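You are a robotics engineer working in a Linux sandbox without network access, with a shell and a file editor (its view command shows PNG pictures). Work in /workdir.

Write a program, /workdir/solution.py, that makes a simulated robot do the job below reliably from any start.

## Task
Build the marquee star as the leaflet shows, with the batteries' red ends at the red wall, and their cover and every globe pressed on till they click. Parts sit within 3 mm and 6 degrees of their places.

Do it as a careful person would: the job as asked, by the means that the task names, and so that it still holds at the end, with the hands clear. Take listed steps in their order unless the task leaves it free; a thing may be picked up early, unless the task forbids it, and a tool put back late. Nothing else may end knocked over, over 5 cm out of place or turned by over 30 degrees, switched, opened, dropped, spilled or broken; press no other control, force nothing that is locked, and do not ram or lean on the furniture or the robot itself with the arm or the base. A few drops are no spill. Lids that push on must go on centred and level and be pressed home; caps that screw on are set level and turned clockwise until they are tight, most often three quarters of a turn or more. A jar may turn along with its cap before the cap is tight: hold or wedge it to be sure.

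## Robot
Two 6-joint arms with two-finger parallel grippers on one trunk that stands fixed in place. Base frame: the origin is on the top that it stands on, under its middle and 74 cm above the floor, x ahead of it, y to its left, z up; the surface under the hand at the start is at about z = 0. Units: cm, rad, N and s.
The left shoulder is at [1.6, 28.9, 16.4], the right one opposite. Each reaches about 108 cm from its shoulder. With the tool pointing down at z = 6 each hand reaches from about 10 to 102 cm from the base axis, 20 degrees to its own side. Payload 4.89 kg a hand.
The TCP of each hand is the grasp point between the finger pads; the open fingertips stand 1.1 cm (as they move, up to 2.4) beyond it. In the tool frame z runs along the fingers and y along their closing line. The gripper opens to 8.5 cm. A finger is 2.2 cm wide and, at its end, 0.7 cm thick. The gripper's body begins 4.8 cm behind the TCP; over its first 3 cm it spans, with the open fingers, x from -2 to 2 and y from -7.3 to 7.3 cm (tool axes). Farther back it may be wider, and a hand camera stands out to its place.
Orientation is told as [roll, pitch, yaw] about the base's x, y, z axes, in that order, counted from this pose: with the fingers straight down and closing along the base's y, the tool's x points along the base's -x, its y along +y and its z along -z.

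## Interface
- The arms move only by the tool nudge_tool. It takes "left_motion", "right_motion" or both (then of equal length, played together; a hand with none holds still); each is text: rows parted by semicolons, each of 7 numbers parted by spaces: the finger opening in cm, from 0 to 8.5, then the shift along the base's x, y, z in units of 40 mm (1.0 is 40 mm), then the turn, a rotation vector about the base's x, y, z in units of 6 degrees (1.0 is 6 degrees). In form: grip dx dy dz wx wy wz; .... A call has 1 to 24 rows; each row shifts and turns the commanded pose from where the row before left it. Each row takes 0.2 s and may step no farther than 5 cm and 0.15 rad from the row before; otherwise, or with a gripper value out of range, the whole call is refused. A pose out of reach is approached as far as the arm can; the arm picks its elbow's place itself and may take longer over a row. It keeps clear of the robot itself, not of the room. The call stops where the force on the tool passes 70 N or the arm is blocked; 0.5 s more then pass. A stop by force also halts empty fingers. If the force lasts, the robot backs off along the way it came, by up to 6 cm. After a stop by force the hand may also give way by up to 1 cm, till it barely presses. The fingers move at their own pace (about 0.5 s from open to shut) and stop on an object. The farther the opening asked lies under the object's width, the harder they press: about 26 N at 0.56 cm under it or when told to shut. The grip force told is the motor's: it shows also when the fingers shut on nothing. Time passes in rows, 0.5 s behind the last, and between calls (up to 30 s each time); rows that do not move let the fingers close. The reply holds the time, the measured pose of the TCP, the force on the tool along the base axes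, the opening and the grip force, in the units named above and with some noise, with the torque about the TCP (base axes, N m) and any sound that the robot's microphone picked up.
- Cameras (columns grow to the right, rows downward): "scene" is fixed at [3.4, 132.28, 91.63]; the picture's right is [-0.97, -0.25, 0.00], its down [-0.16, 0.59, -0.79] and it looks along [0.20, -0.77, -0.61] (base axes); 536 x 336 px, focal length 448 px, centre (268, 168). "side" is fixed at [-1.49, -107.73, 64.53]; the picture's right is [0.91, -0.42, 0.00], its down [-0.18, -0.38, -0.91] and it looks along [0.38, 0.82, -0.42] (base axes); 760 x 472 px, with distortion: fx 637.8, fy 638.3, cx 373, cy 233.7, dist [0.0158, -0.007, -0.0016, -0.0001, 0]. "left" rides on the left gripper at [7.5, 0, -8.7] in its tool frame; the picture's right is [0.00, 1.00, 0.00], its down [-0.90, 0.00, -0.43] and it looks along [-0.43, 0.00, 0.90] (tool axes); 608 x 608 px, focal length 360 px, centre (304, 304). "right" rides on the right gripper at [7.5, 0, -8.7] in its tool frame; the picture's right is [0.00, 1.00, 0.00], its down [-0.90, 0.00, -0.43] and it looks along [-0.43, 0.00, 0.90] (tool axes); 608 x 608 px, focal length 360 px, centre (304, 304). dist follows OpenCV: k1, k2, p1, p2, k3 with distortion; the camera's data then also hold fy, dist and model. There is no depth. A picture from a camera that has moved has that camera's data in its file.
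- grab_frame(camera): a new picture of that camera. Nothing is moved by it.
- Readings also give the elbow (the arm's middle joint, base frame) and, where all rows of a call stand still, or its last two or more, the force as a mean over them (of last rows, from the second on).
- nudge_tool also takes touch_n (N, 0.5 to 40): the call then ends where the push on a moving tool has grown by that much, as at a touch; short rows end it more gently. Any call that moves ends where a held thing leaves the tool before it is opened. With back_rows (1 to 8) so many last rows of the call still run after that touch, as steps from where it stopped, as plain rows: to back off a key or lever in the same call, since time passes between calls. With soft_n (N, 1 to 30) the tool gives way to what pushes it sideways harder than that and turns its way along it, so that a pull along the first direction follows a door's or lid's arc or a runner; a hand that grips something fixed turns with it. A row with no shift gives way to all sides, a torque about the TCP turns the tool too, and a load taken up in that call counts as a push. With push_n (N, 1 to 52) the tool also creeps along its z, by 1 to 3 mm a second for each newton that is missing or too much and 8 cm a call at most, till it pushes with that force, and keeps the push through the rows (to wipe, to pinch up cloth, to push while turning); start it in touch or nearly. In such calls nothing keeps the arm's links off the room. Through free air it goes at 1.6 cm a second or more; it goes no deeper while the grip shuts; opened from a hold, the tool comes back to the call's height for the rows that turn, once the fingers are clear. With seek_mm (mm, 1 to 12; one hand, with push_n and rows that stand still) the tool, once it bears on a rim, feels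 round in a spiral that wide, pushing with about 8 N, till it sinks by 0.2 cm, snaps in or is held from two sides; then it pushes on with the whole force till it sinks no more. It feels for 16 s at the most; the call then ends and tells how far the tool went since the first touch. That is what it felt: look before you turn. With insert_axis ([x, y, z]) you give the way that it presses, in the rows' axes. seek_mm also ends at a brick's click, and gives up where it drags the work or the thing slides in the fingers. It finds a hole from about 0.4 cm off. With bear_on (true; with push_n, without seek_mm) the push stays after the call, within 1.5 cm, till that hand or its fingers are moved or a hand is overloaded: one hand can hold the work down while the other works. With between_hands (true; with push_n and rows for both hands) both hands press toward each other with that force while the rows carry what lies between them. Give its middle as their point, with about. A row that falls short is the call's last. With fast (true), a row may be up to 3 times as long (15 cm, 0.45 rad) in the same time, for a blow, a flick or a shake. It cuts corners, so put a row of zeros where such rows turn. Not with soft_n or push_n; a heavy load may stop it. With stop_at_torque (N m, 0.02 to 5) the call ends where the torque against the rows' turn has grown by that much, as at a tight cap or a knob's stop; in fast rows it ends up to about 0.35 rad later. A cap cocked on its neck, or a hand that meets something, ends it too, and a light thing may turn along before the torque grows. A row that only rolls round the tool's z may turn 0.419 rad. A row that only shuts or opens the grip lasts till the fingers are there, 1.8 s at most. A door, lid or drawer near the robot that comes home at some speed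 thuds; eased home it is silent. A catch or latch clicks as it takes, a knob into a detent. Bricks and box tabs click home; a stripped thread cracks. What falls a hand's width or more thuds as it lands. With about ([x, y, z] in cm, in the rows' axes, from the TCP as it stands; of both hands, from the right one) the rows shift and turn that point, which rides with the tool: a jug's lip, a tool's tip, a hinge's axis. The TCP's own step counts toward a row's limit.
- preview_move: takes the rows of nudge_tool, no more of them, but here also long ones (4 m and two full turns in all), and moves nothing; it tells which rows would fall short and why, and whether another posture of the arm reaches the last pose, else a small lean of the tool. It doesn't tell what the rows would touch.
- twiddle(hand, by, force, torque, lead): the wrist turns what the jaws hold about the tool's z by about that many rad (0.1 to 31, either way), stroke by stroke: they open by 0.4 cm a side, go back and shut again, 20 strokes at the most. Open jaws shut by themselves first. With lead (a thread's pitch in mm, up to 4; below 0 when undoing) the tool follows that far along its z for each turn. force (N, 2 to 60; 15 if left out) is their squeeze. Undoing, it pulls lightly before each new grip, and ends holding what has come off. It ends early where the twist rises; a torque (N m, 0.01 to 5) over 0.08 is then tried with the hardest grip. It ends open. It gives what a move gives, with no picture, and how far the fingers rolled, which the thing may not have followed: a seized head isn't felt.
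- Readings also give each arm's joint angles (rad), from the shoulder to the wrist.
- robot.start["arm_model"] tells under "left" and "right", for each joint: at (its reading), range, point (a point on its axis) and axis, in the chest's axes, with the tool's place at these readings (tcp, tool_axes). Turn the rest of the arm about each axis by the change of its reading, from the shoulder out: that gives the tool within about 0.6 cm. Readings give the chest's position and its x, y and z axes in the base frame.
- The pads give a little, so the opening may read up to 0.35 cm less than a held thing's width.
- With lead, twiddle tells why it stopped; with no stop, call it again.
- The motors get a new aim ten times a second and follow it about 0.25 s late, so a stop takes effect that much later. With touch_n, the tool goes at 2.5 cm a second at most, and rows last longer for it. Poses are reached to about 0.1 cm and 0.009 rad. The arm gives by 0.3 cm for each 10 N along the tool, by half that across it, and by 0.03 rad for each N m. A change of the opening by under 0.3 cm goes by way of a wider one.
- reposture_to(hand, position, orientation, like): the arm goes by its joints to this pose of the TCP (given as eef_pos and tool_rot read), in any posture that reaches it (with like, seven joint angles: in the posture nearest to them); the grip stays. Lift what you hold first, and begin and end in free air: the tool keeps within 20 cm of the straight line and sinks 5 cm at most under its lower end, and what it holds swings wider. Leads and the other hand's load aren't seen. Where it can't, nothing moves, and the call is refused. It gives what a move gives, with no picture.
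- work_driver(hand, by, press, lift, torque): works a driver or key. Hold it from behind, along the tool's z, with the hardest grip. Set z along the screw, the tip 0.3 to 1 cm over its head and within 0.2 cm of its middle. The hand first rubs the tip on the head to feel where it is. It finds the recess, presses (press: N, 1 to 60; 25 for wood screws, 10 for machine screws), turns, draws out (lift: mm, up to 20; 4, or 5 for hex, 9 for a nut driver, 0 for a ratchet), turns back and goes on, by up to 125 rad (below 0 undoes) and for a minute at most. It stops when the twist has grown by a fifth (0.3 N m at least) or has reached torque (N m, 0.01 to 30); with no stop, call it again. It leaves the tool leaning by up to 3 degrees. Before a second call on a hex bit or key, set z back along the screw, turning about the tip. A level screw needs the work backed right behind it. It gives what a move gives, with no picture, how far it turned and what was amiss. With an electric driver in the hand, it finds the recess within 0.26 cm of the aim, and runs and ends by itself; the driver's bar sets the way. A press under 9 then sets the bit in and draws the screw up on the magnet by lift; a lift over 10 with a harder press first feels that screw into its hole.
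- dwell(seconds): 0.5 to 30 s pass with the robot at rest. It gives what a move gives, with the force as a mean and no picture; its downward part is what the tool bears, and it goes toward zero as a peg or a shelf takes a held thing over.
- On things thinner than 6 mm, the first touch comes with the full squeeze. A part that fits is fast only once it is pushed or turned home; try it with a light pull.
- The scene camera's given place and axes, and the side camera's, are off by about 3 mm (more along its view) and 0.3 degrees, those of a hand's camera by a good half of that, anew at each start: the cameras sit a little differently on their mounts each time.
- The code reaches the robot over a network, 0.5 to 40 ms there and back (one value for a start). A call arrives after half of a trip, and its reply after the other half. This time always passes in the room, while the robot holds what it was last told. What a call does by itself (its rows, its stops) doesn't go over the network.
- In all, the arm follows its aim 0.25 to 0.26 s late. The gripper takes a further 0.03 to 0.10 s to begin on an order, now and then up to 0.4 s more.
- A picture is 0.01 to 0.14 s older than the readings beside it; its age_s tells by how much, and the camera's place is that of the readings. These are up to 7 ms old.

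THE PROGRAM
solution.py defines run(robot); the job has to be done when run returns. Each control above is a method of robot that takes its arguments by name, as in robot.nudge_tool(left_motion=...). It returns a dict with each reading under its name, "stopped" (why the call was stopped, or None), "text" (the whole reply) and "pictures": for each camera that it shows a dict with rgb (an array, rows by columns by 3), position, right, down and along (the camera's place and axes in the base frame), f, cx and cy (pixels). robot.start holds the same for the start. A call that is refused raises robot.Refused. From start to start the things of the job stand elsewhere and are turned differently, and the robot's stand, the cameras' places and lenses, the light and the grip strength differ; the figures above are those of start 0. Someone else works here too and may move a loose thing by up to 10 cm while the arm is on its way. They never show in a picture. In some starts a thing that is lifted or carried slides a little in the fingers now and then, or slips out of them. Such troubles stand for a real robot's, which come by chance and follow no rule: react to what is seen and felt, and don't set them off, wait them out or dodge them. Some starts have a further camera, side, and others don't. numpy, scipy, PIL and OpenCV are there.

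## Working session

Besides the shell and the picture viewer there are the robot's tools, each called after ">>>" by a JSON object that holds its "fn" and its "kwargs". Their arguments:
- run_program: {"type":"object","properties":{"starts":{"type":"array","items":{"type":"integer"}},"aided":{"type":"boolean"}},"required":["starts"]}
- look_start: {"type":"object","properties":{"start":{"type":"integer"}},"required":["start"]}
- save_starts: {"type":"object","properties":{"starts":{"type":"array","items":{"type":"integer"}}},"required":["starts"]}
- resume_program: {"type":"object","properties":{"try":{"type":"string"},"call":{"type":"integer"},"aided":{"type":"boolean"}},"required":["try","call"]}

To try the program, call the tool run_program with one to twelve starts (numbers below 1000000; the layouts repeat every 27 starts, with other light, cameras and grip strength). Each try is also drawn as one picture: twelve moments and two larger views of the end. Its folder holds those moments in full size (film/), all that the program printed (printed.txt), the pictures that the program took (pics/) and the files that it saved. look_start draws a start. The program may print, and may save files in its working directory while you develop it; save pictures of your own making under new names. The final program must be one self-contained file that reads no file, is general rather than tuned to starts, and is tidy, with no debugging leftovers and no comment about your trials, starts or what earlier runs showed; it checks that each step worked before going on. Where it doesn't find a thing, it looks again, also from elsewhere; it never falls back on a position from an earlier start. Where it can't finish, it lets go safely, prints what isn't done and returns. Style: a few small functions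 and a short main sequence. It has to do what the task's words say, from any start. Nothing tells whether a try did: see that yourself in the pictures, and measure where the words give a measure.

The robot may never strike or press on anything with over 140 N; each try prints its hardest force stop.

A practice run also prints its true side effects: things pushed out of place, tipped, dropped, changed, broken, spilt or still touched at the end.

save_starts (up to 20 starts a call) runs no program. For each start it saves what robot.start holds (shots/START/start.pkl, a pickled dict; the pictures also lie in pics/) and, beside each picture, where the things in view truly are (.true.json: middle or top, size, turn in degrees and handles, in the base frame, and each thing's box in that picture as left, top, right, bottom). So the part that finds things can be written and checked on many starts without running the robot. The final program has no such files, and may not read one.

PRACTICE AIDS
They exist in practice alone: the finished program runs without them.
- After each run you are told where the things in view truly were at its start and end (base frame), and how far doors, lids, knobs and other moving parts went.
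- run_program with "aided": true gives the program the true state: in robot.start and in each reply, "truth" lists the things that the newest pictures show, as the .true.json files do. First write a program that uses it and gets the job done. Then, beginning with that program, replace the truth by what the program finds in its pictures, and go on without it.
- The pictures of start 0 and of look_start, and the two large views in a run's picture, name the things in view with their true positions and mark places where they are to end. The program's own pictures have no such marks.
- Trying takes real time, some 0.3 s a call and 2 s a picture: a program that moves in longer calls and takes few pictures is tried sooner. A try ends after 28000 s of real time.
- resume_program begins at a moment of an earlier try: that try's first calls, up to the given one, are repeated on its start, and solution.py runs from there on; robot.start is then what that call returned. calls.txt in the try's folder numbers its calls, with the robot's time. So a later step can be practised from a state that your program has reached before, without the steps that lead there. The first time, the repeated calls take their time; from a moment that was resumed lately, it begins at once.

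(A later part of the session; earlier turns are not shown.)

```bash
cd /workdir; cat src/e_bench.py src/f_steps.py; cat dev/dbg.py; cat dev/tr.sh
```

```text
# ---------------------------------------------------------------- the table

class Bench:
    """The two arms, and what is known of the things on the table."""

    def __init__(self, robot):
        self.left, self.right = Arm(robot, 'left'), Arm(robot, 'right')
        self.leaflet = self.star = self.free = None
        self.loose, self.done, self.surveys = [], [], 0

    def park(self, arm):
        place = arm.station(*PARKING[arm.side], z=CARRY_HEIGHT + 2 if arm.hold else SURVEY_HEIGHT)
        if not np.allclose(arm.aim, place, atol=0.5):
            arm.travel(place, self.leaflet)

    def make_way(self, arm):
        self.park(self.left if arm is self.right else self.right)

    def travel(self, arm, goal):
        self.make_way(arm)
        arm.travel(goal, self.leaflet)

    def reaches(self, arm, goal, *beyond):
        self.make_way(arm)
        return arm.reaches([*arm.route(goal, self.leaflet), *beyond])

    def look_from(self, arm, poses):
        views = []
        for pose in poses:
            if self.reaches(arm, pose):
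                self.travel(arm, pose)
                views.append(arm.look())
        if not views:
            raise Trouble(f'the {arm.side} hand has no place to look from')
        return views

    def survey(self):
        """Finds everything anew, each time from somewhat other places."""
        shift = np.array([4, -3, 25, 0]) * ((self.surveys + 1) % 3 - 1)
        self.surveys += 1
        views = [view for arm in (self.left, self.right)
                 for view in self.look_from(arm, [arm.station(*place + shift) for place in STATIONS[arm.side]])]
        self.leaflet = find_leaflet(views)
        self.sight_star(self.right, self.rough_star(views), views)
        self.loose = []
        self.note(views)
        free = np.uint8(share_from_above(views, [MAT], 0.6) > 0.45)
        for solid in self.solids():
            hull = cv2.convexHull(np.int32((solid[:, :2] - GRID[0, 0])[:, ::-1] / CELL))
            cv2.polylines(cv2.fillConvexPoly(free, hull, 1), [hull], True, 1, int(3.4 / CELL))
        self.free = free > 0

    def has(self, name):
        return any(step.name == name for step in self.done)

    def rough_star(self, views):
        found = stars(views, TEAL, 4) if self.has('face') else stars(views, GREY, RIM)
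        for pose in found:
            if not self.leaflet.covers(pose):
                return pose
        raise Trouble('the body is not in sight')

    def sight_star(self, arm, around, others=()):
        """Looks at the body from three sides. The first time, that also shows how the camera sits on its mount."""
        x, y = self.leaflet.pushed_off(around[:2], 11)
        views = self.look_from(arm, [arm.station(x, y, turn, z=z) for turn, z in ((-100, 20), (0, 14), (110, 17))])
        others = [view for view in others if view.camera is arm.camera]
        star, quality = fit_rim(views, self.rough_star(views + others), (14, 8, 4))
        if not arm.camera.calibrated:
            star, quality = fit_rim(views + others, star, (4, 2, 2), [0.17] * 3 + [0.003] * 3)
            arm.camera.calibrated = quality > 0.6
            arm.camera.mount *= arm.camera.calibrated
        if quality <= 0.6:
            raise Trouble('the body is not clear to see')
        if self.has('cover'):
            star[3] = self.star[3] + wrap(star[3] - self.star[3], 2 * PI / 5)
        else:
            star[3] = red_wall_yaw(views, star)
        self.star = at_height(star, 0)

    def place_of(self, step):
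        return np.r_[placed(step.pose[:3], self.star), self.star[3] + step.pose[3], 0]

    def is_loose(self, part):
        """Whether a sighting can be a loose part, and no print on the leaflet or piece of the star."""
        taken = [self.place_of(step) for step in self.done if step.name == part.name]
        taken += [self.star] if part.name == 'cover' else []
        return (-0.7 < part.pose[2] < 8 and not self.leaflet.covers(part.pose)
                and all(gap(part.pose, place) > 1.2 for place in taken))

    def note(self, views):
        """Enters the loose parts that these pictures show, and gives them back."""
        finders = dict.fromkeys(FINDERS[step.name] for step in STEPS if step not in self.done)
        found = [(part.quality / np.linalg.norm(part.pose[:3] - view.eye), part)
                 for view in views for finder in finders for part in finder(view) if self.is_loose(part)]
        found = [part for _, part in sorted(found, key=lambda entry: entry[0])]
        for part in found:
            self.loose = [old for old in self.loose if gap(old.pose, part.pose) > 1.2 + (old.name == part.name) * 0.4]
            self.loose.append(part)
        return found

    def solids(self, without=None):
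        """The body and the parts, each as spheres."""
        things = [(BODY, self.star), *[(KINDS[step.name].solid, self.place_of(step)) for step in self.done],
                  *[(KINDS[part.name].solid, part.pose) for part in self.loose if part is not without]]
        return [np.c_[placed(solid[:, :3], pose), solid[:, 3]] for solid, pose in things]

    def obstacles(self, around, without=None):
        """All that stands near a place, as spheres. Whatever else covers the mat is taken to be as high as the rack."""
        cells = GRID[::2, ::2][~self.free[::2, ::2]]
        cells = cells[gap(cells, around) < 9]
        tall = np.vstack([self.leaflet.solid(), *self.solids(without)])
        return np.vstack([tall[gap(tall, around) < 30], np.c_[cells, np.tile([1.1, 0], (len(cells), 1))]])

    def free_spot(self, arm, radius):
        """A place near the hand where a part can be put down and gripped again from any side."""
        spots = GRID[::4, ::4].reshape(-1, 2)
        room = ndimage.distance_transform_edt(self.free)[::4, ::4].ravel() * CELL + 1.5
        room = np.minimum(room, KDTree(np.vstack([self.leaflet.solid(), *self.solids()])[:, :2]).query(spots)[0])
        merit = np.minimum(room - radius, 7) - 0.08 * gap(spots, arm.aim)
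        handy = (abs(gap(spots, arm.base) - 48) < 20) & (gap(spots, [0, 0]) > 15)
        return spots[np.argmax(np.where(handy, merit, -np.inf))]


# ---------------------------------------------------------------- planning

def clearance(pose, opening, obstacles):
    """How near the hand comes to the spheres on its way along the fingers to this pose."""
    half = opening / 2
    blocks = np.array([  # from x, to x, half the width in y, front end in z
        [-1.1, 1.1, half + 0.8, FINGERTIP], [-1.4, 1.4, half + 1.6, FINGERTIP - 1.5], [-2, 2, half + 3.3, -1.4],
        [-2, 2, 7.3, -4], [-6, 3.75, 4, -7.3], [3, 9.5, 2, -7], [-5, 5, 5, -14]])[..., None]
    x, y, z = ((obstacles[:, :3] - pose[:3]) @ tool_axes(pose)).T
    outside = np.maximum([np.maximum(blocks[:, 0] - x, x - blocks[:, 1]), abs(y) - blocks[:, 2], z - blocks[:, 3]], 0)
    return (np.linalg.norm(outside, axis=0) - obstacles[:, 3]).min(initial=9)


@dataclass
class Option:
    """A pose that the hand could take, with the opening that it needs there."""
    cost: float
    pose: np.ndarray
    opening: float
    obstacles: np.ndarray
    hold: Hold = None
    part: Part = None


def choose(bench, arm, options, purpose):
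    """The option within reach that is best by its own cost, its clearance and the wrist's twist."""
    ranked = []
    for option in options:
        pose = arm.wound(option.pose)
        room = clearance(pose, option.opening, option.obstacles) if arm.at_ease(pose) else -1
        if room >= 0:
            cost = option.cost + 14 * max(0, 0.6 - room) ** 2 + 0.1 * abs(arm.twist(pose))
            ranked.append(replace(option, cost=cost, pose=pose))
    for option in sorted(ranked, key=lambda option: option.cost)[:80]:
        if bench.reaches(arm, backed(option.pose, 8), option.pose):
            return option
    raise Trouble(f'there is no way to {purpose}')


def seat_poses(bench, hold, step):
    place, turns = bench.place_of(step), KINDS[step.name].turns
    return [hold.hand_pose(place[:3], place[3] + 2 * PI * k / turns) for k in range(turns)]


def grasps(bench, arm, part, step):
    """The ways to grip a part. Unless the hand is upright and in line with it, it has to be put down and gripped again."""
    kind, lying = KINDS[part.name], part.pose[4] > 0
    obstacles = bench.obstacles(part.pose, part)
    count = max(kind.turns, 4)
    for index, pitch in itertools.product(range(count), deg([0, 15, -15, 27, -27, 36, -36, 45, -45])):
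        turn, crosswise = 2 * PI * index / count, count == 4 and index % 2
        depth = min(0.9, (kind.room - 0.2 - 1.1 * abs(np.sin(pitch))) / np.cos(pitch))
        pose = backed(np.r_[part.pose[:3] + [0, 0, kind.grip], part.pose[3] - turn, pitch], FINGERTIP - depth)
        offset = (part.pose[:3] - pose[:3]) @ tool_axes(pose)
        hold = Hold(part.name, kind.widths[crosswise], offset, turn, pitch, kind.rest, not (lying or crosswise or pitch))
        hold.ready = hold.ready and any(arm.at_ease(seat) for seat in seat_poses(bench, hold, step))
        cost = 2.5 * (not hold.ready) + 0.5 * crosswise + abs(pitch) + 0.02 * gap(pose, arm.aim) + 3 * (1 - part.quality)
        if lying:
            righted = pitch - LYING * np.cos(turn)
            if index % (count // 2) == 0 and abs(righted) < deg(47):
                hold.lean, cost = righted, cost + 1.5 * abs(righted) - 1
            else:
                hold.rest, cost = BALL, cost + 3
        yield Option(cost, pose, hold.width + 1.2, obstacles, hold, part)
        yield Option(cost + 0.7, pose, hold.width + 0.6, obstacles, hold, part)


# ---------------------------------------------------------------- working

def pick(bench, arm, step):
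    """Goes to a part for this step, makes sure of its place from close by, and lifts it."""
    seen = []
    for _ in range(6):
        options = [option for part in bench.loose if part.name == step.name for option in grasps(bench, arm, part, step)]
        best = choose(bench, arm, options, f'grip a {step.name}')
        above = backed(best.pose, 7 + KINDS[step.name].radius)
        sure = best.part in seen and gap(above, arm.aim) < 6
        arm.grip = best.opening
        bench.travel(arm, above)
        bench.loose.remove(best.part)
        if sure:
            return grip(arm, best.pose, best.hold)
        seen = bench.note([arm.look()])
    raise Trouble(f'no {step.name} is clear to see')


def grip(arm, pose, hold):
    opening = arm.grip
    if not (arm.move(backed(pose, 1.2), step=1, rest=2, touch_n=6) and arm.move(pose, step=0.3, touch_n=5)):
        arm.move(np.r_[arm.aim[:2], arm.pos[2] + 0.2, arm.aim[3:]])
        if arm.pos[2] > pose[2] + 1.6:
            raise Trouble(f'something is in the way to the {hold.name}')
    arm.set_grip(0)
    if not -0.5 < arm.opening - hold.width < 0.35:
        arm.set_grip(opening)
        raise Trouble(f'the fingers missed the {hold.name}')
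    arm.hold = hold
    arm.withdraw()


def put_down(bench, arm):
    """Stands the held part on a free spot."""
    hold = arm.hold
    origin = np.r_[bench.free_spot(arm, KINDS[hold.name].radius), hold.rest]
    obstacles = bench.obstacles(origin)
    options = [Option(0, hold.hand_pose(origin, yaw), hold.width + 1, obstacles) for yaw in deg(np.arange(0, 360, 15))]
    pose = choose(bench, arm, options, f'put the {hold.name} down').pose
    bench.travel(arm, backed(pose, 8))
    if arm.move(at_height(pose, pose[2] + 1), step=1, touch_n=6):
        arm.move(at_height(pose, pose[2] - 0.8), step=0.1, touch_n=2)
    arm.let_go()
    arm.withdraw()
    bench.loose.append(Part(hold.name, np.r_[origin, pose[3] + hold.turn, LYING * (hold.rest == BALL)]))


def fetch(bench, arm, step):
    """Ends with a part for this step in a grip in which it can be fitted."""
    for _ in range(4):
        pick(bench, arm, step)
        if arm.hold.ready:
            return
        put_down(bench, arm)
    raise Trouble(f'the {step.name} can only be gripped askew')


def fit_held(view, name, guess):
    if name == 'battery':
        rough, quality = fit_battery(view, guess, [0.3, 0.3, 0.05, 0.01, 0])
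        return fit([view], hull_outline(BATTERY), rough, [0.1, 0.1, 0.1, 0.01, 0.02], (3, 2))[0], quality
    if name == 'cover':
        return fit([view], hull_outline(COVER), guess, [0.3, 0.3, 0.1, 0.02, 0.02], (8, 4, 2))
    if name == 'face':
        return fit([view], face_outline, guess, [0.5, 0.5, 0.2, 0.05, 0.03], (16, 8, 4, 2), TEALNESS)
    pose, quality = fit([view], globe_outline, np.r_[guess, 0], [0.2, 0.2, 0.15, 0, 0.04, 0.04], (8, 4, 2))
    return np.r_[placed([0, 0, -NECK_END], pose) + [0, 0, NECK_END], pose[3:5]], quality


def measure_hold(view, arm):
    """Corrects arm.hold by what the picture shows between the fingers."""
    hold, yaw = arm.hold, bearing(arm.axes[:, 1]) - PI / 2
    fits = [fit_held(view, hold.name, np.r_[arm.pos + arm.axes @ (hold.offset + [slid, 0, 0]), yaw + hold.turn, 0])
            for slid in (0, -0.3, 0.3, -0.6, 0.6)]
    pose, quality = max(fits, key=lambda result: round(result[1], 1))
    if quality < 0.6:
        raise Trouble(f'the {hold.name} sits badly in the fingers')
    hold.offset, hold.turn = (pose[:3] - arm.pos) @ arm.axes, pose[3] - yaw
    if hold.name == 'face':
        view.hide(view.pixel(placed(FACE, pose)))


def press(arm, seat, kind):
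    """Feels for the opening, presses the part home and tells whether it is seated."""
    ready = at_height(seat, seat[2] + kind.entry + 0.8)
    if not arm.move(ready, step=1, rest=2, touch_n=6):
        return False
    for peck in range(4):
        arm.move(at_height(seat, seat[2] - 0.3), step=0.15, touch_n=2.5)
        if arm.pos[2] - seat[2] > kind.entry and (peck >= 2 or not kind.force):
            arm.send([arm.aim] * 5, push_n=8, seek_mm=2)
        if arm.pos[2] - seat[2] <= kind.entry:
            if kind.force:
                arm.move(at_height(arm.aim, seat[2] - 1), step=0.15, touch_n=kind.force)
            return abs(arm.pos[2] - seat[2]) < 0.5 and (arm.clicked or not kind.force)
        arm.move(ready, rest=2)
    return False


def insert(bench, arm, step):
    """Lines the held part up with its place, both seen in one picture, and fits it."""
    def seat():
        options = [Option(0, pose, arm.opening + 1, bench.leaflet.solid()) for pose in seat_poses(bench, arm.hold, step)]
        return choose(bench, arm, options, f'bring the {step.name} to its place').pose

    arm.clicked = False
    for _ in range(5):
        bench.travel(arm, at_height(seat(), CARRY_HEIGHT))
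        view = arm.look()
        measure_hold(view, arm)
        star, quality = fit_rim([view], bench.star)
        if quality < 0.5:
            bench.sight_star(bench.right, bench.star)
            continue
        bench.star = at_height(star, 0)
        if press(arm, seat(), KINDS[step.name]):
            bench.done.append(step)
            arm.let_go()
            return arm.withdraw()
    raise Trouble(f'the {step.name} does not go home')


def carry_out(bench, step):
    """Does one step of the leaflet. After a failed attempt it frees the hand and looks at everything again."""
    arm = bench.left if step.name == 'face' else bench.right
    for attempt in range(6):
        try:
            if arm.hold:
                put_down(bench, arm)
            if attempt or not bench.surveys:
                bench.survey()
            if not arm.camera.calibrated:
                bench.sight_star(arm, bench.star)
            fetch(bench, arm, step)
            return insert(bench, arm, step)
        except Trouble as trouble:
            print(f'Fitting a {step.name}: {trouble}.')


def stand_clear(bench):
    for arm in (bench.right, bench.left):
        with contextlib.suppress(Trouble):
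            if arm.hold:
                put_down(bench, arm)
            bench.park(arm)


def run(robot):
    bench = Bench(robot)
    for step in STEPS:
        carry_out(bench, step)
        if step not in bench.done:
            break
    stand_clear(bench)
    missing = [step.name for step in STEPS if step not in bench.done]
    print('Not fitted: ' + ', '.join(missing) + '.' if missing else 'The star is built.')


# ---- development trace
import time as _t, traceback as _tb, pickle as _pk
np.set_printoptions(suppress=True, precision=2, linewidth=200)
_F = open('trace.txt', 'w'); _S = dict(n=0, pic=0, t=0, truth=[], t0=_t.time())
def _log(*a): print('%4d %4.0f' % (_S['n'], _S['t']), *a, file=_F, flush=True)
class _Robot:
    def __init__(s, r): s.r = r; s.start = r.start; s.Refused = r.Refused
    def __getattr__(s, k):
        def call(**kw):
            _S['n'] += 1; out = getattr(s.r, k)(**kw); _S['t'] = out.get('t', _S['t'])
            if k == 'grab_frame':
                _S['pic'] += 1; _S['truth'] = out.get('truth', [])
            if k == 'nudge_tool':
                side = 'left' if 'left_motion' in kw else 'right'
                heard = [l for l in out['text'].split('\n') if 'heard' in l or 'seek' in l or 'spiral' in l]
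                o = {a: b for a, b in kw.items() if 'motion' not in a}
                if o or out['stopped'] or heard or 'out of reach' in out['text']:
                    _log('   nudge', side[0], o, np.array(out[side + '_eef_pos']), 'F', np.array(out[side + '_contact_force']).round(1), 'op', out[side + '_opening'], str(out['stopped'] or '')[:70], ' '.join(heard)[:160])
            return out
        return call
def _wrap(name, after=None, before=None):
    f = globals()[name]
    def g(*a, **k):
        if before: before(*a, **k)
        r = f(*a, **k)
        if after: after(r, *a, **k)
        return r
    globals()[name] = g
def _d(p): return np.r_[p[:3], np.degrees(p[3:])]
_wrap('carry_out', before=lambda b, s: _log('STEP', STEPS.index(s), s.name, 'real %.0f' % (_t.time() - _S['t0'])))
_wrap('choose', lambda r, b, a, o, p: _log('  choose', p, 'cost %.2f' % r.cost, _d(r.pose), 'clear %.2f' % clearance(r.pose, r.opening, r.obstacles), *((_d(r.part.pose), 'q%.2f' % r.part.quality, 'ready' if r.hold.ready else 'RELAY lean %.0f' % np.degrees(r.hold.lean)) if r.part else ())) if 'bring' not in p else None)
_wrap('fit_rim', lambda r, v, g, *a: _log('  rim', len(v), _d(r[0]), 'moved', _d(r[0] - g)[[0, 1, 3]], 'q%.2f' % r[1], *([v[0].camera.mount * [1, 1, 1, 57, 57, 57]] if len(a) > 1 else [])))
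_H = []
_wrap('fit_held', lambda r, *a: _H.append(r))
def _mh(v, a): _H.clear(); _S['old'] = (a.hold.offset.copy(), a.hold.turn); _pk.dump((a.pos, a.axes, a.opening, a.hold.name, a.hold.offset, a.hold.turn, a.camera.mount, a.camera.mat), open('held_%03d.pkl' % _S['n'], 'wb'))
_wrap('measure_hold', lambda r, v, a: _log('  held', a.hold.offset, 'change', a.hold.offset - _S['old'][0], 'turn %.2f' % np.degrees(a.hold.turn - _S['old'][1]), 'q', np.array([h[1] for h in _H]), 'pitch %.1f' % np.degrees(max(_H, key=lambda h: round(h[1], 1))[0][4])), _mh)
_wrap('press', lambda r, a, s, k: _log('  pressed', r, 'off', a.pos - s[:3], 'yaw %.2f' % np.degrees(wrap(bearing(a.axes[:, 1]) - PI / 2 - s[3]))), lambda a, s, k: _log('  seat', _d(s)))
_sv = Bench.survey
def _survey(s):
    _sv(s); _log('  leaflet', _d(s.leaflet.pose), 'star', _d(s.star), 'real %.0f' % (_t.time() - _S['t0']))
    _log('  loose', '; '.join('%s %s %.2f' % (p.name[:5], _d(p.pose).round(1), p.quality) for p in sorted(s.loose, key=lambda p: p.name)))
    cv2.imwrite('free_%d.png' % s.surveys, np.uint8(s.free[::-1, ::-1]) * 255)
Bench.survey = _survey
_ti = Trouble.__init__
def _tr(s, *a): _log('TROUBLE', *a); _ti(s, *a)
Trouble.__init__ = _tr
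_run = run
def run(robot):
    try: _run(_Robot(robot))
    except Exception: _log(_tb.format_exc()); raise
    _log('END pics', _S['pic'], 'real %.0f' % (_t.time() - _S['t0']))
#!/bin/sh
# usage: tr.sh run from to
awk "/STEP $2 /,/STEP $3 /" /workdir/runs/$1/trace.txt | sed "s/stopped in row \([0-9]*\) (.* hand): the force on the tool changed by as m[a-z]* */T /; s/'touch_n': //; s/  */ /g" | cut -c1-${W:-170}
```

```bash
cd /workdir; W=190 dev/tr.sh 016_start1 3 8 | head -120; ls runs/016_start1 runs
```

```text
 146 274 STEP 3 face real 385
 157 298 rim 3 [36.4 12.93 4.72 0.15 0. ] moved [ 0.4 -0.32 0.15] q0.43
 157 298 rim 3 [36.41 12.92 4.72 0.18 0. ] moved [ 0.02 -0.02 0.03] q0.96 [ 0.02 -0.1 0.29 0.11 -0.15 -0.14]
 158 298 choose grip a face cost 0.81 [31.7 52.16 3.18 63.06 0. ] clear 9.00 [31.7 52.16 0.68 63.06 0. ] q1.00 ready
 161 304 choose grip a face cost 0.03 [31.56 52.28 2.87 62.96 0. ] clear 9.00 [31.56 52.28 0.37 62.96 0. ] q1.00 ready
 163 316 nudge l {6} [31.45 52.16 4.13] F [ 0.6 0. -0.7] op 4.63 
 164 317 nudge l {5} [31.48 52.29 2.85] F [-0.1 -0.2 -0.3] op 4.63 
 169 325 held [-0.02 0.01 3.08] change [-0.02 0.01 0.58] turn -0.18 q [1. 1. 1. 1. 1.] pitch -0.1
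 169 325 rim 1 [36.41 12.92 4.72 0.24 0. ] moved [-0. -0. 0.06] q0.98
 170 325 seat [36.39 12.91 7.08 0.42 0. ]
 171 328 nudge l {6} [36.3 12.97 8.25] F [-0.3 0.1 -1. ] op 3.35 
 172 330 nudge l {2.5} [36.32 12.95 8.01] F [ 0.7 -0.7 -0.7] op 3.35 T 
 173 348 nudge l {'push_n': 8, 'seek_mm': 2} [36.24 13.02 6.75] F [-2.7 4.4 7.9] op 3.39 
 173 348 pressed True off [-0.15 0.11 -0.33] yaw -4.20
 175 351 STEP 4 white globe real 547
 177 358 choose grip a white globe cost 0.52 [ 48.14 -17.98 3.55 30. 0. ] clear 0.58 [ 48.14 -17.98 2.1 0. 0. ] q1.00 ready
 181 364 choose grip a white globe cost 0.09 [ 48.17 -17.96 3.51 30. 0. ] clear 0.53 [ 48.17 -17.96 2.06 0. 0. ] q1.00 ready
 183 370 nudge r {6} [ 48.19 -17.93 4.73] F [ 0.1 -0.8 1.5] op 3.68 
 184 372 nudge r {5} [ 48.21 -17.92 3.61] F [-1. 0.3 -0.3] op 3.68 
 189 380 held [0.07 0.03 1.45] change [ 0.07 0.03 -0. ] turn 0.00 q [1. 1. 1. 0.29 0.42] pitch 0.6
 189 380 rim 1 [36.27 13.21 4.72 -1.15 0. ] moved [-0.14 0.29 -1.39] q0.42
 198 395 rim 3 [36.05 13.13 4.72 70.2 0. ] moved [0.05 0.13 1.2 ] q0.92
 202 403 held [0.09 0. 1.43] change [ 0.02 -0.03 -0.01] turn 0.00 q [0.98 1. 0.98 0.25 0.56] pitch 0.5
 202 403 rim 1 [36.07 13.14 4.72 -1.8 0. ] moved [0.01 0.01 0.01] q0.86
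 203 403 seat [40.42 16.11 7.43 43.2 0. ]
 204 405 nudge r {6} [40.5 16.21 8.78] F [-0.5 -0.5 0.3] op 2.41 
 205 408 nudge r {2.5} [40.48 16.16 7.59] F [0.7 0.4 0.5] op 2.41 T 
 206 410 nudge r {16} [40.46 16.13 7.45] F [ 0.5 -0.8 1.8] op 2.41 T heard: snap
 206 410 pressed True off [0.04 0.02 0.02] yaw -0.52
 208 412 STEP 5 white globe real 641
 209 412 choose grip a white globe cost 0.77 [ 31.88 -15.41 3.99 60. 0. ] clear 0.54 [ 31.88 -15.41 2.54 0. 0. ] q1.00 ready
 212 418 choose grip a white globe cost 0.06 [ 31.85 -15.37 4.08 60. 0. ] clear 0.63 [ 31.85 -15.37 2.63 0. 0. ] q1.00 ready
 214 424 nudge r {6} [ 32. -15.31 5.22] F [-0.4 -0.4 0.8] op 3.72 
 215 426 nudge r {5} [ 32.03 -15.26 4.11] F [ 0.2 0.3 -0.8] op 3.72 
 220 433 held [0.2 0.06 1.44] change [ 0.2 0.06 -0.01] turn -0.00 q [0.98 0.18 0.98 0.32 0.97] pitch 0.9
 220 433 rim 1 [36.06 13.16 4.72 -1.82 0. ] moved [-0.01 0.02 -0.02] q0.93
 221 433 seat [34.77 18.28 7.44 58.18 0. ]
 222 436 nudge r {6} [34.84 18.27 8.64] F [-0.5 -0.6 0. ] op 2.48 
 223 438 nudge r {2.5} [34.79 18.3 7.54] F [-0.8 1.2 -0.5] op 2.48 T 
 224 440 nudge r {16} [34.8 18.32 7.42] F [ 0.2 -0.7 -0.3] op 2.48 T 
 224 440 pressed False off [ 0.03 0.04 -0.02] yaw -0.37
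 228 443 held [ 0.2 -0.02 1.44] change [-0.01 -0.08 0. ] turn 0.00 q [0.98 0.98 0.97 0.38 0.37] pitch 0.9
 228 443 rim 1 [36.09 13.13 4.72 -1.82 0. ] moved [ 0.03 -0.03 -0. ] q0.91
 229 443 seat [34.73 18.29 7.44 58.18 0. ]
 230 446 nudge r {6} [34.79 18.32 8.65] F [-0.5 -0.3 -0.1] op 2.48 
 231 448 nudge r {2.5} [34.77 18.27 7.53] F [-0.2 0.4 0.5] op 2.48 T 
 232 450 nudge r {16} [34.77 18.31 7.41] F [-0.1 -0.1 0.8] op 2.48 T 
 232 450 pressed False off [ 0.04 0.02 -0.03] yaw -0.37
 236 453 held [0.25 0.04 1.41] change [ 0.05 0.07 -0.03] turn 0.00 q [1. 0.98 1. 0.43 0.64] pitch 0.8
 236 453 rim 1 [36.05 13.13 4.72 -1.79 0. ] moved [-0.04 -0. 0.03] q0.93
 237 453 seat [34.77 18.29 7.41 58.21 0. ]
 238 456 nudge r {6} [34.89 18.27 8.63] F [-0.2 -0.9 -0.8] op 2.48 
 239 458 nudge r {2.5} [34.8 18.26 7.54] F [-0.9 -0.6 0.7] op 2.48 T 
 240 460 nudge r {16} [34.8 18.3 7.4] F [-0.1 0.8 1.1] op 2.48 T 
 240 460 pressed False off [ 0.03 0.01 -0.01] yaw -0.40
 244 462 held [0.22 0.03 1.44] change [-0.02 -0.01 0.04] turn 0.00 q [1. 0.98 1. 0.25 0.39] pitch 0.8
 244 462 rim 1 [36.05 13.12 4.72 -1.8 0. ] moved [ 0. -0. -0.01] q0.93
 245 462 seat [34.75 18.27 7.44 58.2 0. ]
 246 465 nudge r {6} [34.81 18.3 8.74] F [-0.5 -0.3 0. ] op 2.48 
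 247 467 nudge r {2.5} [34.8 18.26 7.55] F [-0.4 0.8 0.8] op 2.48 T 
 248 469 nudge r {16} [34.75 18.3 7.43] F [-1.3 0. 0.9] op 2.48 T heard: snap
 248 469 pressed True off [ 0. 0.03 -0.01] yaw -0.39
 250 471 STEP 6 white globe real 784
 251 471 choose grip a white globe cost 0.85 [ 32.25 -20.17 4.07 60. 0. ] clear 0.62 [ 32.25 -20.17 2.62 0. 0. ] q1.00 ready
 254 477 choose grip a white globe cost 0.08 [ 32.26 -20.18 4.07 60. 0. ] clear 0.62 [ 32.26 -20.18 2.62 0. 0. ] q1.00 ready
 256 483 nudge r {6} [ 32.25 -20.18 5.25] F [-0.4 -0.1 -0.8] op 3.7 
 257 485 nudge r {5} [ 32.24 -20.18 4.09] F [-0.2 0.2 -0.4] op 3.7 
 262 492 held [-0.02 0. 1.44] change [-0.02 0. -0.01] turn 0.00 q [1. 1. 1. 0.4 0.48] pitch 0.4
 262 492 rim 1 [36.09 13.15 4.72 -1.76 0. ] moved [0.04 0.03 0.04] q0.99
 263 492 seat [30.91 13.29 7.44 58.24 0. ]
 264 495 nudge r {6} [30.92 13.31 8.58] F [-0.4 -0.7 0. ] op 2.46 
 265 496 nudge r {2.5} [30.86 13.31 7.98] F [ 1.5 -1.2 -0.4] op 2.46 T 
 267 500 nudge r {2.5} [30.87 13.31 7.52] F [0.4 0.6 1.9] op 2.46 T 
 268 502 nudge r {16} [30.88 13.32 7.4 ] F [0.9 0. 0.4] op 2.46 T 
 268 502 pressed False off [-0.03 0.03 -0.04] yaw -0.54
 272 504 held [-0.01 0.04 1.43] change [ 0.01 0.04 -0.01] turn 0.00 q [1. 0.98 1. 0.28 0.51] pitch 0.4
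 272 504 rim 1 [36.07 13.15 4.72 -1.77 0. ] moved [-0.02 0. -0.01] q0.98
 273 504 seat [30.92 13.28 7.43 58.23 0. ]
 274 507 nudge r {6} [30.87 13.29 8.58] F [ 0.5 -0.2 0.8] op 2.46 
 275 509 nudge r {2.5} [30.88 13.27 7.52] F [-0.1 -0.5 1.1] op 2.46 T 
 276 511 nudge r {16} [30.89 13.28 7.51] F [-0.3 -0.4 2.8] op 2.46 T 
 276 511 pressed False off [-0.03 -0. 0.08] yaw -0.54
 280 513 held [-0.01 0.03 1.47] change [ 0. -0.01 0.04] turn 0.00 q [1. 1. 1. 0.4 0.57] pitch 0.3
 280 513 rim 1 [36.05 13.11 4.72 -1.7 0. ] moved [-0.02 -0.04 0.07] q0.98
 281 513 seat [30.89 13.25 7.47 58.3 0. ]
 282 516 nudge r {6} [30.84 13.28 8.67] F [-0.2 0.7 -0.1] op 2.46 
 283 519 nudge r {2.5} [30.86 13.28 7.52] F [-0.1 1.1 0.4] op 2.46 T 
 284 521 nudge r {16} [30.88 13.27 7.42] F [0.7 0.1 0.5] op 2.46 T heard: snap
 284 521 pressed True off [-0.01 0.02 -0.05] yaw -0.60
 286 523 STEP 7 white globe real 887
 287 523 choose grip a white globe cost 1.21 [ 55.94 -17.82 3.46 -0. 0. ] clear 0.43 [ 55.94 -17.82 2.01 0. 0. ] q1.00 ready
 290 529 choose grip a white globe cost 0.45 [ 55.97 -17.82 3.49 0. 0. ] clear 0.42 [ 55.97 -17.82 2.04 0. 0. ] q1.00 ready
 292 536 nudge r {6} [ 55.97 -17.73 4.91] F [-0.1 0. 0.1] op 3.68 
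 293 537 nudge r {5} [ 55.87 -17.73 3.46] F [ 0. -0.1 0.2] op 3.68 
 298 544 held [-0.11 0.03 1.32] change [-0.11 0.03 -0.13] turn 0.00 q [0.98 0.98 0.49 0.98 0.42] pitch 0.3
 298 544 rim 1 [36.05 13.12 4.72 -1.71 0. ] moved [-0. 0. -0.01] q0.96
 299 544 seat [34.24 8.14 7.32 43.29 0. ]
 300 548 nudge r {6} [34.24 8.22 8.45] F [ 0.4 -0.5 0.8] op 2.49 
 301 550 nudge r {2.5} [34.24 8.17 7.41] F [-0.8 -0.6 1.2] op 2.49 T 
 302 552 nudge r {16} [34.26 8.14 7.31] F [-0.2 0. -0.1] op 2.49 T 
 302 552 pressed False off [ 0.02 -0. -0.01] yaw -0.37
 306 554 held [-0.09 0. 1.3 ] change [ 0.03 -0.03 -0.02] turn 0.00 q [1. 1. 1. 0.47 0.41] pitch 0.5
 306 554 rim 1 [36.04 13.11 4.72 -1.72 0. ] moved [-0. -0. -0.] q0.97
 307 554 seat [34.23 8.17 7.3 43.28 0. ]
 308 557 nudge r {6} [34.25 8.21 8.45] F [-0.7 1.9 -0.8] op 2.49 
 309 560 nudge r {2.5} [34.27 8.19 7.46] F [-0.7 -1. -0.3] op 2.49 T 
 310 561 nudge r {16} [34.28 8.19 7.44] F [-0.5 -0.6 2. ] op 2.49 T 
 310 561 pressed False off [0.05 0.02 0.14] yaw -0.37
 314 564 held [-0.11 0.03 1.28] change [-0.02 0.03 -0.02] turn 0.00 q [0.98 0.98 1. 0.5 0.36] pitch 0.6
 314 564 rim 1 [36.05 13.15 4.72 -1.77 0. ] moved [ 0.01 0.03 -0.05] q0.97
 315 564 seat [34.24 8.17 7.28 43.23 0. ]
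 316 567 nudge r {6} [34.21 8.27 8.45] F [-0.5 -0.3 -0.2] op 2.49 
 317 568 nudge r {2.5} [34.22 8.2 7.86] F [ 0.2 -1.6 -0.7] op 2.49 T 
 319 572 nudge r {2.5} [34.27 8.2 7.9 ] F [ 0. 0. -0.3] op 2.49 T 
 321 575 nudge r {2.5} [34.23 8.18 7.42] F [ 0.2 -0.6 1.1] op 2.49 T 
 322 577 nudge r {16} [34.22 8.18 7.28] F [0.1 0.4 1.1] op 2.49 T 
 322 577 pressed False off [-0.02 0.01 -0. ] yaw -0.26
 326 579 held [-0.12 0.03 1.3 ] change [-0.01 0. 0.01] turn 0.00 q [1. 1. 1. 0.45 0.41] pitch 0.6
 326 579 rim 1 [36.05 13.14 4.72 -1.79 0. ] moved [ 0. -0.01 -0.02] q0.97
 327 579 seat [34.23 8.16 7.3 43.21 0. ]
runs:
003_start0
004_start0
005_start0
006_start0
007_start0
008_start0
009_start0
010_start0
011_start0
012_start10
012_start16
013_start1
013_start12
013_start15
013_start17
013_start18
013_start19
013_start2
013_start25
013_start26
013_start4
013_start5
013_start7
014_start1
015_start1
016_start1
016_start10

runs/016_start1:
calls.txt
film
film.png
free_1.png
free_2.png
free_3.png
free_4.png
free_5.png
held_052.pkl
held_122.pkl
held_140.pkl
held_169.pkl
held_189.pkl
held_202.pkl
held_220.pkl
held_228.pkl
held_236.pkl
held_244.pkl
held_262.pkl
held_272.pkl
held_280.pkl
held_298.pkl
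held_306.pkl
held_314.pkl
held_326.pkl
held_334.pkl
held_398.pkl
held_406.pkl
held_416.pkl
held_424.pkl
held_432.pkl
held_495.pkl
held_503.pkl
held_546.pkl
held_556.pkl
held_574.pkl
held_592.pkl
held_610.pkl
held_633.pkl
held_722.pkl
pics
printed.txt
solution.py
trace.txt
```

View /workdir/v/lay.png

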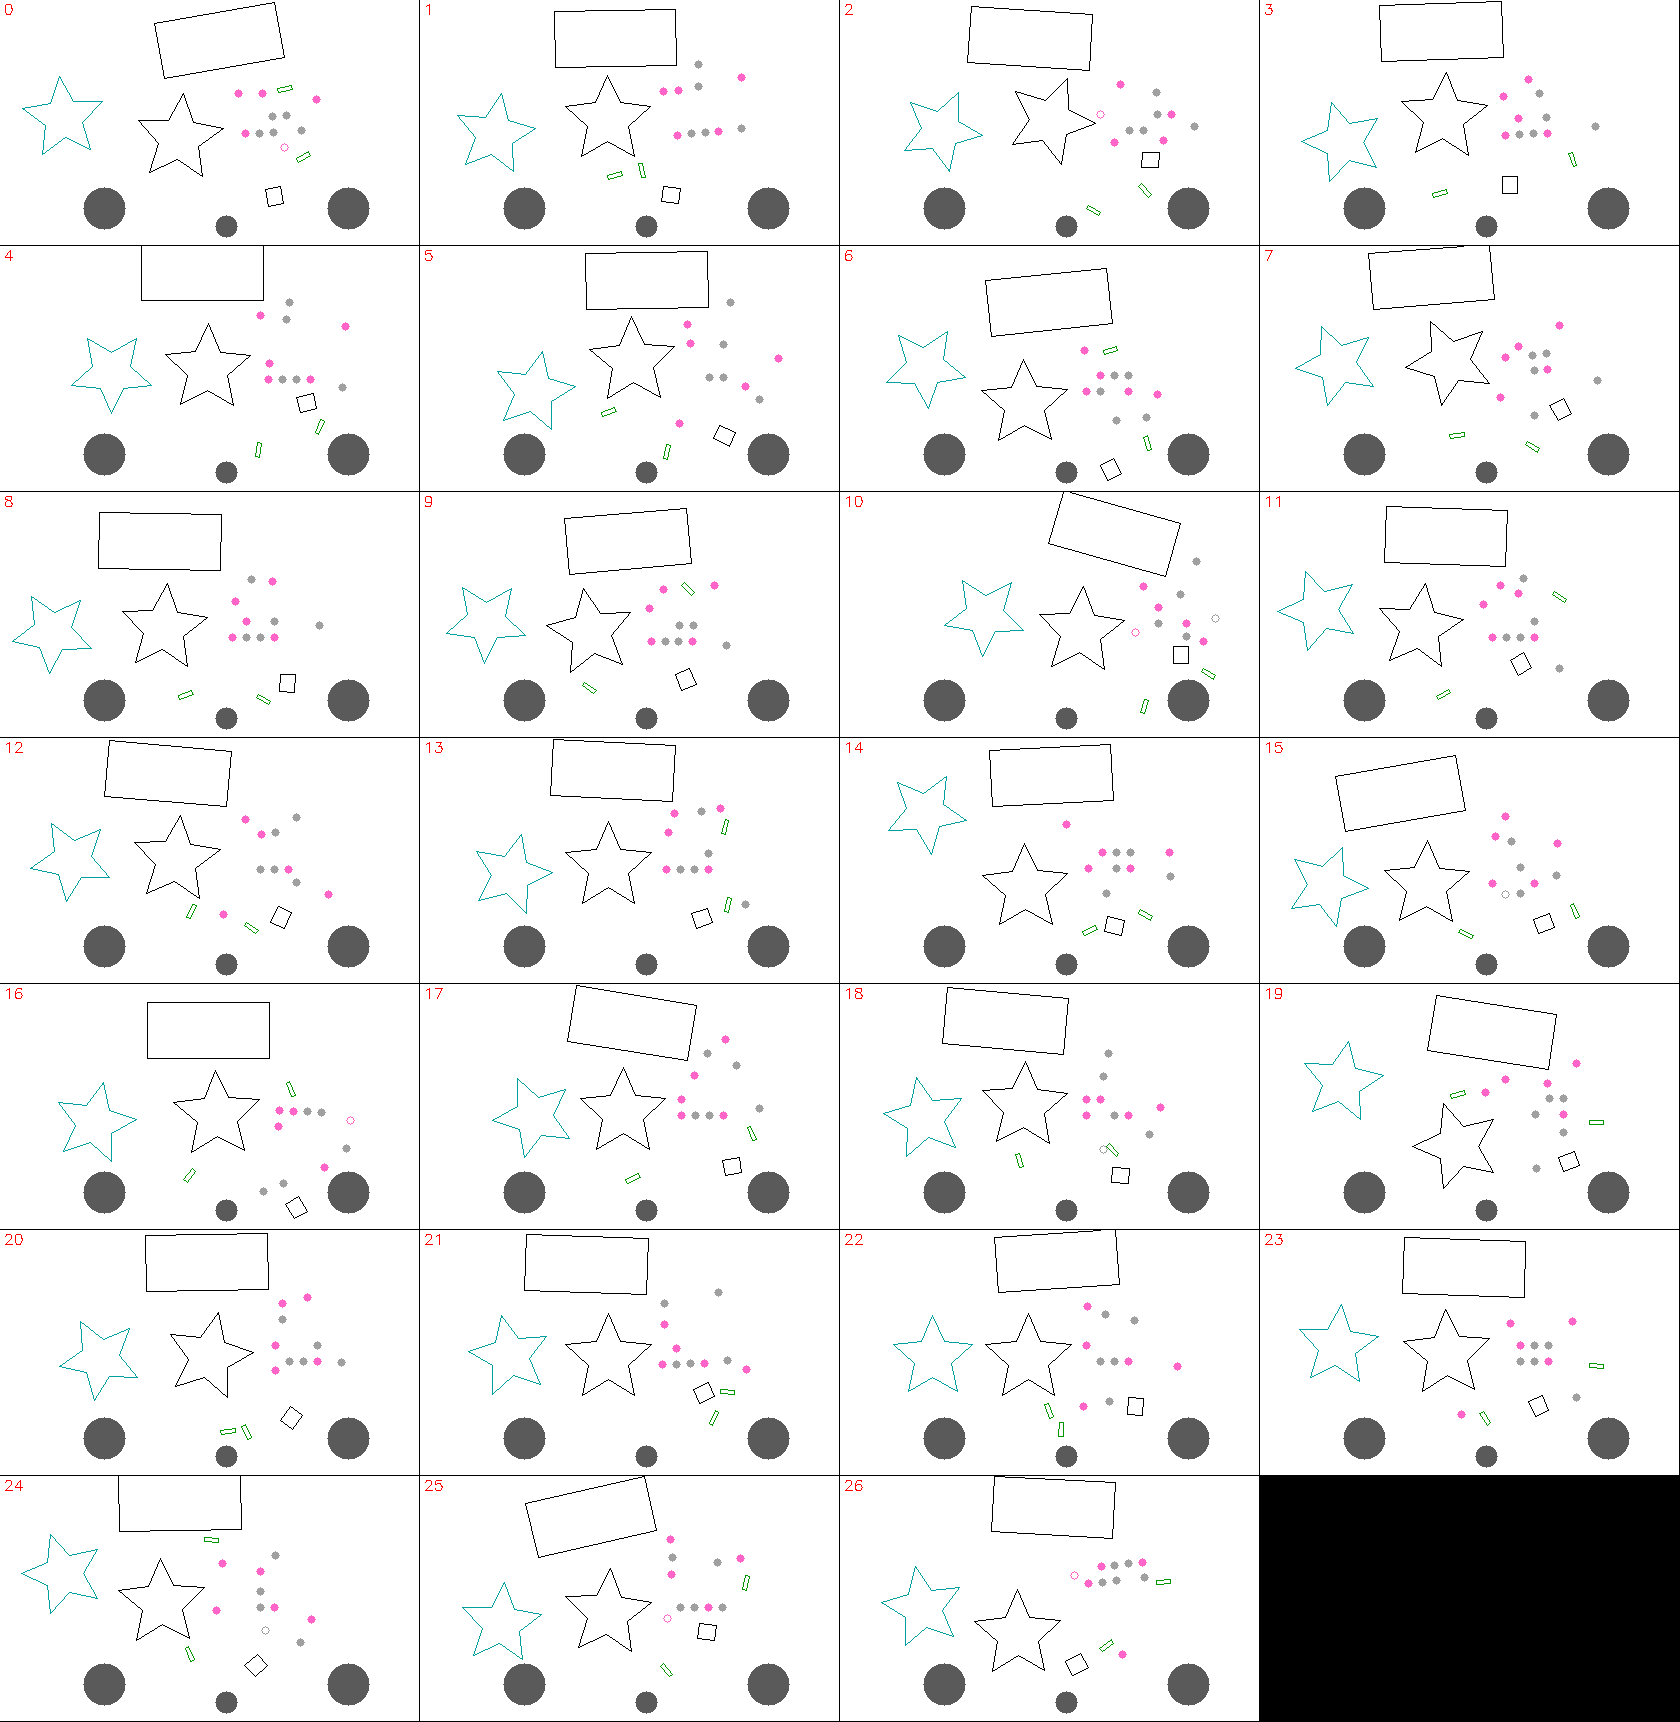

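```bash
cd /workdir; W=170 dev/tr.sh 016_start10 3 4; W=170 dev/tr.sh 016_start1 0 3 | grep -v "nudge r {6}" | cut -c1-150 | head -60; grep -n "blocked" runs/016_start1/trace.txt | cut -c1-200
```

```text
 211 388 STEP 3 face real 545
 222 412 rim 3 [29.57 -5.4 4.72 68.53 0. ] moved [ 0.07 0.35 -0.47] q0.33
 222 412 rim 3 [29.61 -5.26 4.72 68.5 0. ] moved [ 0.04 0.14 -0.04] q0.98 [-0.1 -0.01 0.5 -0.03 -0.03 -0.08]
 223 412 choose grip a face cost 0.74 [35.42 28.04 3.36 32.91 0. ] clear 9.00 [35.42 28.04 0.86 32.91 0. ] q1.00 ready
 226 419 choose grip a face cost 0.06 [35.58 27.98 2.89 32.83 0. ] clear 9.00 [35.58 27.98 0.39 32.83 0. ] q1.00 ready
 228 430 nudge l {6} [35.62 27.98 3.92] F [-0.5 0. -0.1] op 4.65 
 229 432 nudge l {5} [35.57 27.94 2.75] F [-0.5 -0.1 -0.3] op 4.65 
 234 440 held [-0.12 -0.08 2.36] change [-0.12 -0.08 -0.14] turn -0.08 q [0.87 0.92 0.87 0.87 0.87] pitch 0.0
 234 440 rim 1 [ 29.59 -5.26 4.72 356.46 0. ] moved [-0.02 0. -0.04] q0.72
 235 440 seat [ 29.63 -5.12 6.36 -75.46 0. ]
 236 443 nudge l {6} [29.68 -5.14 7.62] F [-1.1 0.5 -0.4] op 3.35 
 237 445 nudge l {2.5} [29.73 -5.12 6.95] F [-1. 0.9 -0.8] op 3.35 T 
 238 462 nudge l {'push_n': 8, 'seek_mm': 2} [29.7 -5.06 6.21] F [-0.2 2.6 8.1] op 3.4 
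 238 462 pressed True off [ 0.07 0.06 -0.15] yaw 0.52
 240 466 STEP 4 white globe real 704
 0 0 STEP 0 battery real 0
 40 54 rim 3 [36.46 13.28 4.72 0.33 0. ] moved [0.21 0.03 0.33] q0.27
 40 54 rim 9 [36.58 13.2 4.72 0.35 0. ] moved [ 0.12 -0.07 0.02] q0.96 [ 0.06 0.1 -0.42 -0.02 0.16 0.05]
 40 54 leaflet [54.75 10.25 0. 0. 0. ] star [36.58 13.2 0. 0.35 0. ] real 89
 40 54 loose batte [ 17.5 10.8 0.7 -72.2 0. ] 1.00; batte [ 19.3 1.5 0.7 -167.3 0. ] 1.00; cover [10.9 -8.4 0.5 82.4 0. ] 1.00; face [31.5 52.1 0.6 63
 41 54 choose grip a battery cost 0.46 [ 17.54 10.85 2.58 107.84 0. ] clear 2.96 [ 17.54 10.85 0.73 -72.16 0. ] q1.00 ready
 44 81 choose grip a battery cost 0.08 [ 17.47 10.92 2.58 107.54 0. ] clear 3.02 [ 17.47 10.92 0.73 -72.46 0. ] q1.00 ready
 47 90 nudge r {5} [17.51 10.98 2.65] F [ 0.4 0.2 -0.4] op 2.69 
 52 96 held [ 0.2 -0.01 1.54] change [ 0.2 -0.01 -0.31] turn 0.12 q [0.88 0.88 0.88 0.93 0.88] pitch -0.7
 52 96 rim 1 [36.55 13.2 4.72 0.34 0. ] moved [-0.04 -0. -0.01] q0.92
 53 96 seat [35.2 13.39 3.24 90.22 0. ]
 55 103 nudge r {2.5} [35.22 13.35 3.97] F [ 0.3 0.5 -0.9] op 1.46 T 
 56 105 nudge r {20} [35.2 13.39 3.41] F [ 0.4 -1.2 0.5] op 1.46 T heard: snap
 56 105 pressed True off [ 0. -0. 0.17] yaw -0.03
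 58 108 STEP 1 battery real 142
 59 108 choose grip a battery cost 1.47 [19.2 1.52 2.57 12.52 0. ] clear 2.93 [ 19.2 1.52 0.72 -167.48 0. ] q0.67 ready
 62 113 choose grip a battery cost 0.08 [19.28 1.61 2.58 12.27 0. ] clear 3.02 [ 19.28 1.61 0.73 -167.73 0. ] q1.00 ready
 65 121 nudge r {5} [19.2 1.66 2.58] F [ 0.3 0.4 -0.6] op 2.69 
 67 123 TROUBLE the fingers missed the battery
 110 189 rim 3 [36.58 13.22 4.72 0.37 0. ] moved [ 0.33 -0.28 0.37] q0.94
 110 189 leaflet [54.75 10.5 0. 0. 0. ] star [36.58 13.22 0. 0.37 0. ] real 253
 110 189 loose batte [ 14.5 9.9 0.7 -92.2 0. ] 1.00; cover [10.9 -8.4 0.5 82.5 0. ] 1.00; face [31.7 52.2 0.7 63.1 0. ] 1.00; pink [ 31.5 -10.6 2.6 0.
 111 189 choose grip a battery cost 0.48 [14.49 9.89 2.57 87.81 0. ] clear 4.14 [ 14.49 9.89 0.72 -92.19 0. ] q1.00 ready
 114 215 choose grip a battery cost 0.04 [14.5 9.83 2.58 88.21 0. ] clear 4.12 [ 14.5 9.83 0.73 -91.79 0. ] q1.00 ready
 117 223 nudge r {5} [14.43 9.7 2.5 ] F [1.5 1.2 0.5] op 2.69 
 122 229 held [-0.05 0.03 1.67] change [-0.05 0.03 -0.18] turn -0.12 q [0.67 0.67 0.67 0.67 0. ] pitch 0.5
 122 229 rim 1 [36.54 13.21 4.72 0.39 0. ] moved [-0.04 -0.01 0.02] q0.92
 123 229 seat [37.91 13.16 3.37 90.52 0. ]
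 125 236 nudge r {2.5} [37.92 13.04 4.19] F [-1.2 -0.2 -0.8] op 1.43 T 
 126 239 nudge r {20} [37.95 13.05 3.44] F [1.2 3.1 1.3] op 1.43 T heard: snap
 126 239 pressed True off [ 0.04 -0.11 0.07] yaw -0.11
 128 242 STEP 2 cover real 332
 129 242 choose grip a cover cost 0.73 [10.93 -8.37 3.01 82.47 0. ] clear 3.30 [10.93 -8.37 0.51 82.47 0. ] q1.00 ready
 132 246 choose grip a cover cost 0.04 [10.87 -8.42 2.78 82.34 0. ] clear 3.29 [10.87 -8.42 0.28 82.34 0. ] q1.00 ready
 135 256 nudge r {5} [10.8 -8.49 2.72] F [ 0.4 0.1 -0.2] op 2.42 
 140 263 held [-0.15 -0.01 2.45] change [-0.15 -0.01 -0.05] turn -0.00 q [0.99 0.99 0.46 0.99 0.5 ] pitch 0.7
 140 263 rim 1 [36.41 13.07 4.72 0.3 0. ] moved [-0.13 -0.14 -0.09] q0.90
 141 263 seat [36.4 12.91 5.2 90.31 0. ]
 143 270 nudge r {2.5} [36.37 12.91 5.2 ] F [1.7 3.4 0.4] op 1.21 T heard: snap
 144 271 nudge r {14} [36.35 12.86 5.17] F [-0.1 0.2 0.3] op 1.21 T heard: pop
 144 271 pressed True off [-0.05 -0.05 -0.03] yaw -0.01
 146 274 STEP 3 face real 385
341: 653 1122    nudge r {} [ 58.5  -34.93  11.22] F [ 0.6 -1.1  0.1] op 3.68 stopped in row 2 (right hand): the arm was blocked (hand on something  
344: 661 1136    nudge r {} [ 58.65 -35.02  11.2 ] F [ 0.1 -0.2  0.4] op 3.68 stopped in row 2 (right hand): the arm was blocked (hand on something  
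```

```bash
cd /workdir; grep -rn "heard" runs/*/trace.txt runs/*/printed.txt 2>/dev/null | grep -o "heard: .*" | cut -c1-60 | sort | uniq -c; grep -n "pop" runs/*/trace.txt runs/*/printed.txt runs/*/calls.txt | cut -c1-260; sed -n 141,147p runs/016_start1/calls.txt | cut -c1-300; W=170 dev/tr.sh 016_start10 2 3
```

```text
      4 heard: pop
     32 heard: snap
      1 heard: snap', "stopped in row 3 (right hand): the force on t
      5 heard: snap', 'stopped in row 5 (right hand): it sank and be
      1 heard: snap', 'stopped in row 6 (right hand): the force on t
      3 heard: snap']
runs/016_start1/trace.txt:47: 144  271    nudge r {'touch_n': 14} [36.35 12.86  5.17] F [-0.1  0.2  0.3] op 1.21 stopped in row 6 (right hand): the force on the tool changed by as muc heard: pop
runs/016_start1/trace.txt:253: 512  893    nudge r {'touch_n': 16} [34.47  8.22  7.28] F [-0.9 -0.5  1. ] op 2.5 stopped in row 6 (right hand): the force on the tool changed by as muc heard: pop
runs/016_start10/trace.txt:112: 282  537    nudge r {'touch_n': 16} [33.8  -2.07  7.55] F [ 0.  -1.   4.1] op 2.47 stopped in row 6 (right hand): the force on the tool changed by as muc heard: pop
runs/016_start10/trace.txt:401: 830 1398    nudge r {'touch_n': 16} [27.72 -9.97  7.28] F [ 0.2 -0.4  0.1] op 2.4 stopped in row 4 (right hand): the force on the tool changed by as muc heard: pop
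141 263.6 s preview_move
142 266.7 s nudge_tool
143 269.6 s nudge_tool
144 271.4 s nudge_tool
145 272.3 s nudge_tool
146 273.8 s nudge_tool
147 279.1 s nudge_tool
 176 325 STEP 2 cover real 462
 177 325 choose grip a cover cost 3.52 [ 22.6 -39.59 2.93 0.45 15. ] clear 2.45 [ 21.98 -39.6 0.23 0.45 0. ] q1.00 RELAY lean 15
 180 330 choose grip a cover cost 2.90 [ 22.55 -39.62 3.05 0.46 15. ] clear 2.55 [ 21.93 -39.63 0.35 0.46 0. ] q0.99 RELAY lean 15
 182 338 nudge r {6} [ 22.86 -39.83 4.23] F [-0.1 -0.7 -0.1] op 2.4 
 183 340 nudge r {5} [ 22.69 -39.53 3.16] F [ 0.2 -0.1 0.4] op 2.4 
 186 342 choose put the cover down cost 0.01 [ 27.16 -61.6 3. -75. 15. ] clear 7.34
 189 352 nudge r {6} [ 27.25 -61.33 4.01] F [-0.8 -1.6 0.2] op 1.18 
 190 355 nudge r {2} [ 27.28 -61.46 3.14] F [-0.7 0.8 0. ] op 1.18 T 
 193 357 choose grip a cover cost 0.07 [ 27. -61. 2.8 -75. 0. ] clear 6.32 [ 27. -61. 0.3 -75. 0. ] q1.00 ready
 196 359 choose grip a cover cost 0.01 [ 27.13 -60.77 2.8 -75.09 0. ] clear 6.11 [ 27.13 -60.77 0.3 104.91 0. ] q1.00 ready
 198 367 nudge r {6} [ 27.27 -60.61 4.12] F [ 0.2 -0.5 0.6] op 2.38 
 199 368 nudge r {5} [ 27.27 -60.56 2.8 ] F [0.2 0. 0.4] op 2.38 
 205 378 held [-0.04 -0.02 2.56] change [-0.04 -0.02 0.06] turn -0.21 q [0.96 0.96 0.97 0.32 0.47] pitch -0.6
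 205 378 rim 1 [ 29.63 -5.26 4.72 356.65 0. ] moved [-0.27 -0.04 -0.02] q0.99
 206 378 seat [29.61 -5.3 5.31 86.87 0. ]
 207 382 nudge r {6} [29.58 -5.19 6.67] F [ 0.4 -0.7 -0.4] op 1.21 
 208 384 nudge r {2.5} [29.61 -5.24 5.29] F [-2.3 0.5 -0.7] op 1.21 T heard: snap
 209 386 nudge r {14} [29.61 -5.24 5.29] F [-0.6 -0.1 -0.4] op 1.21 T 
 209 386 pressed True off [ 0. 0.06 -0.02] yaw 0.05
 211 388 STEP 3 face real 545
```

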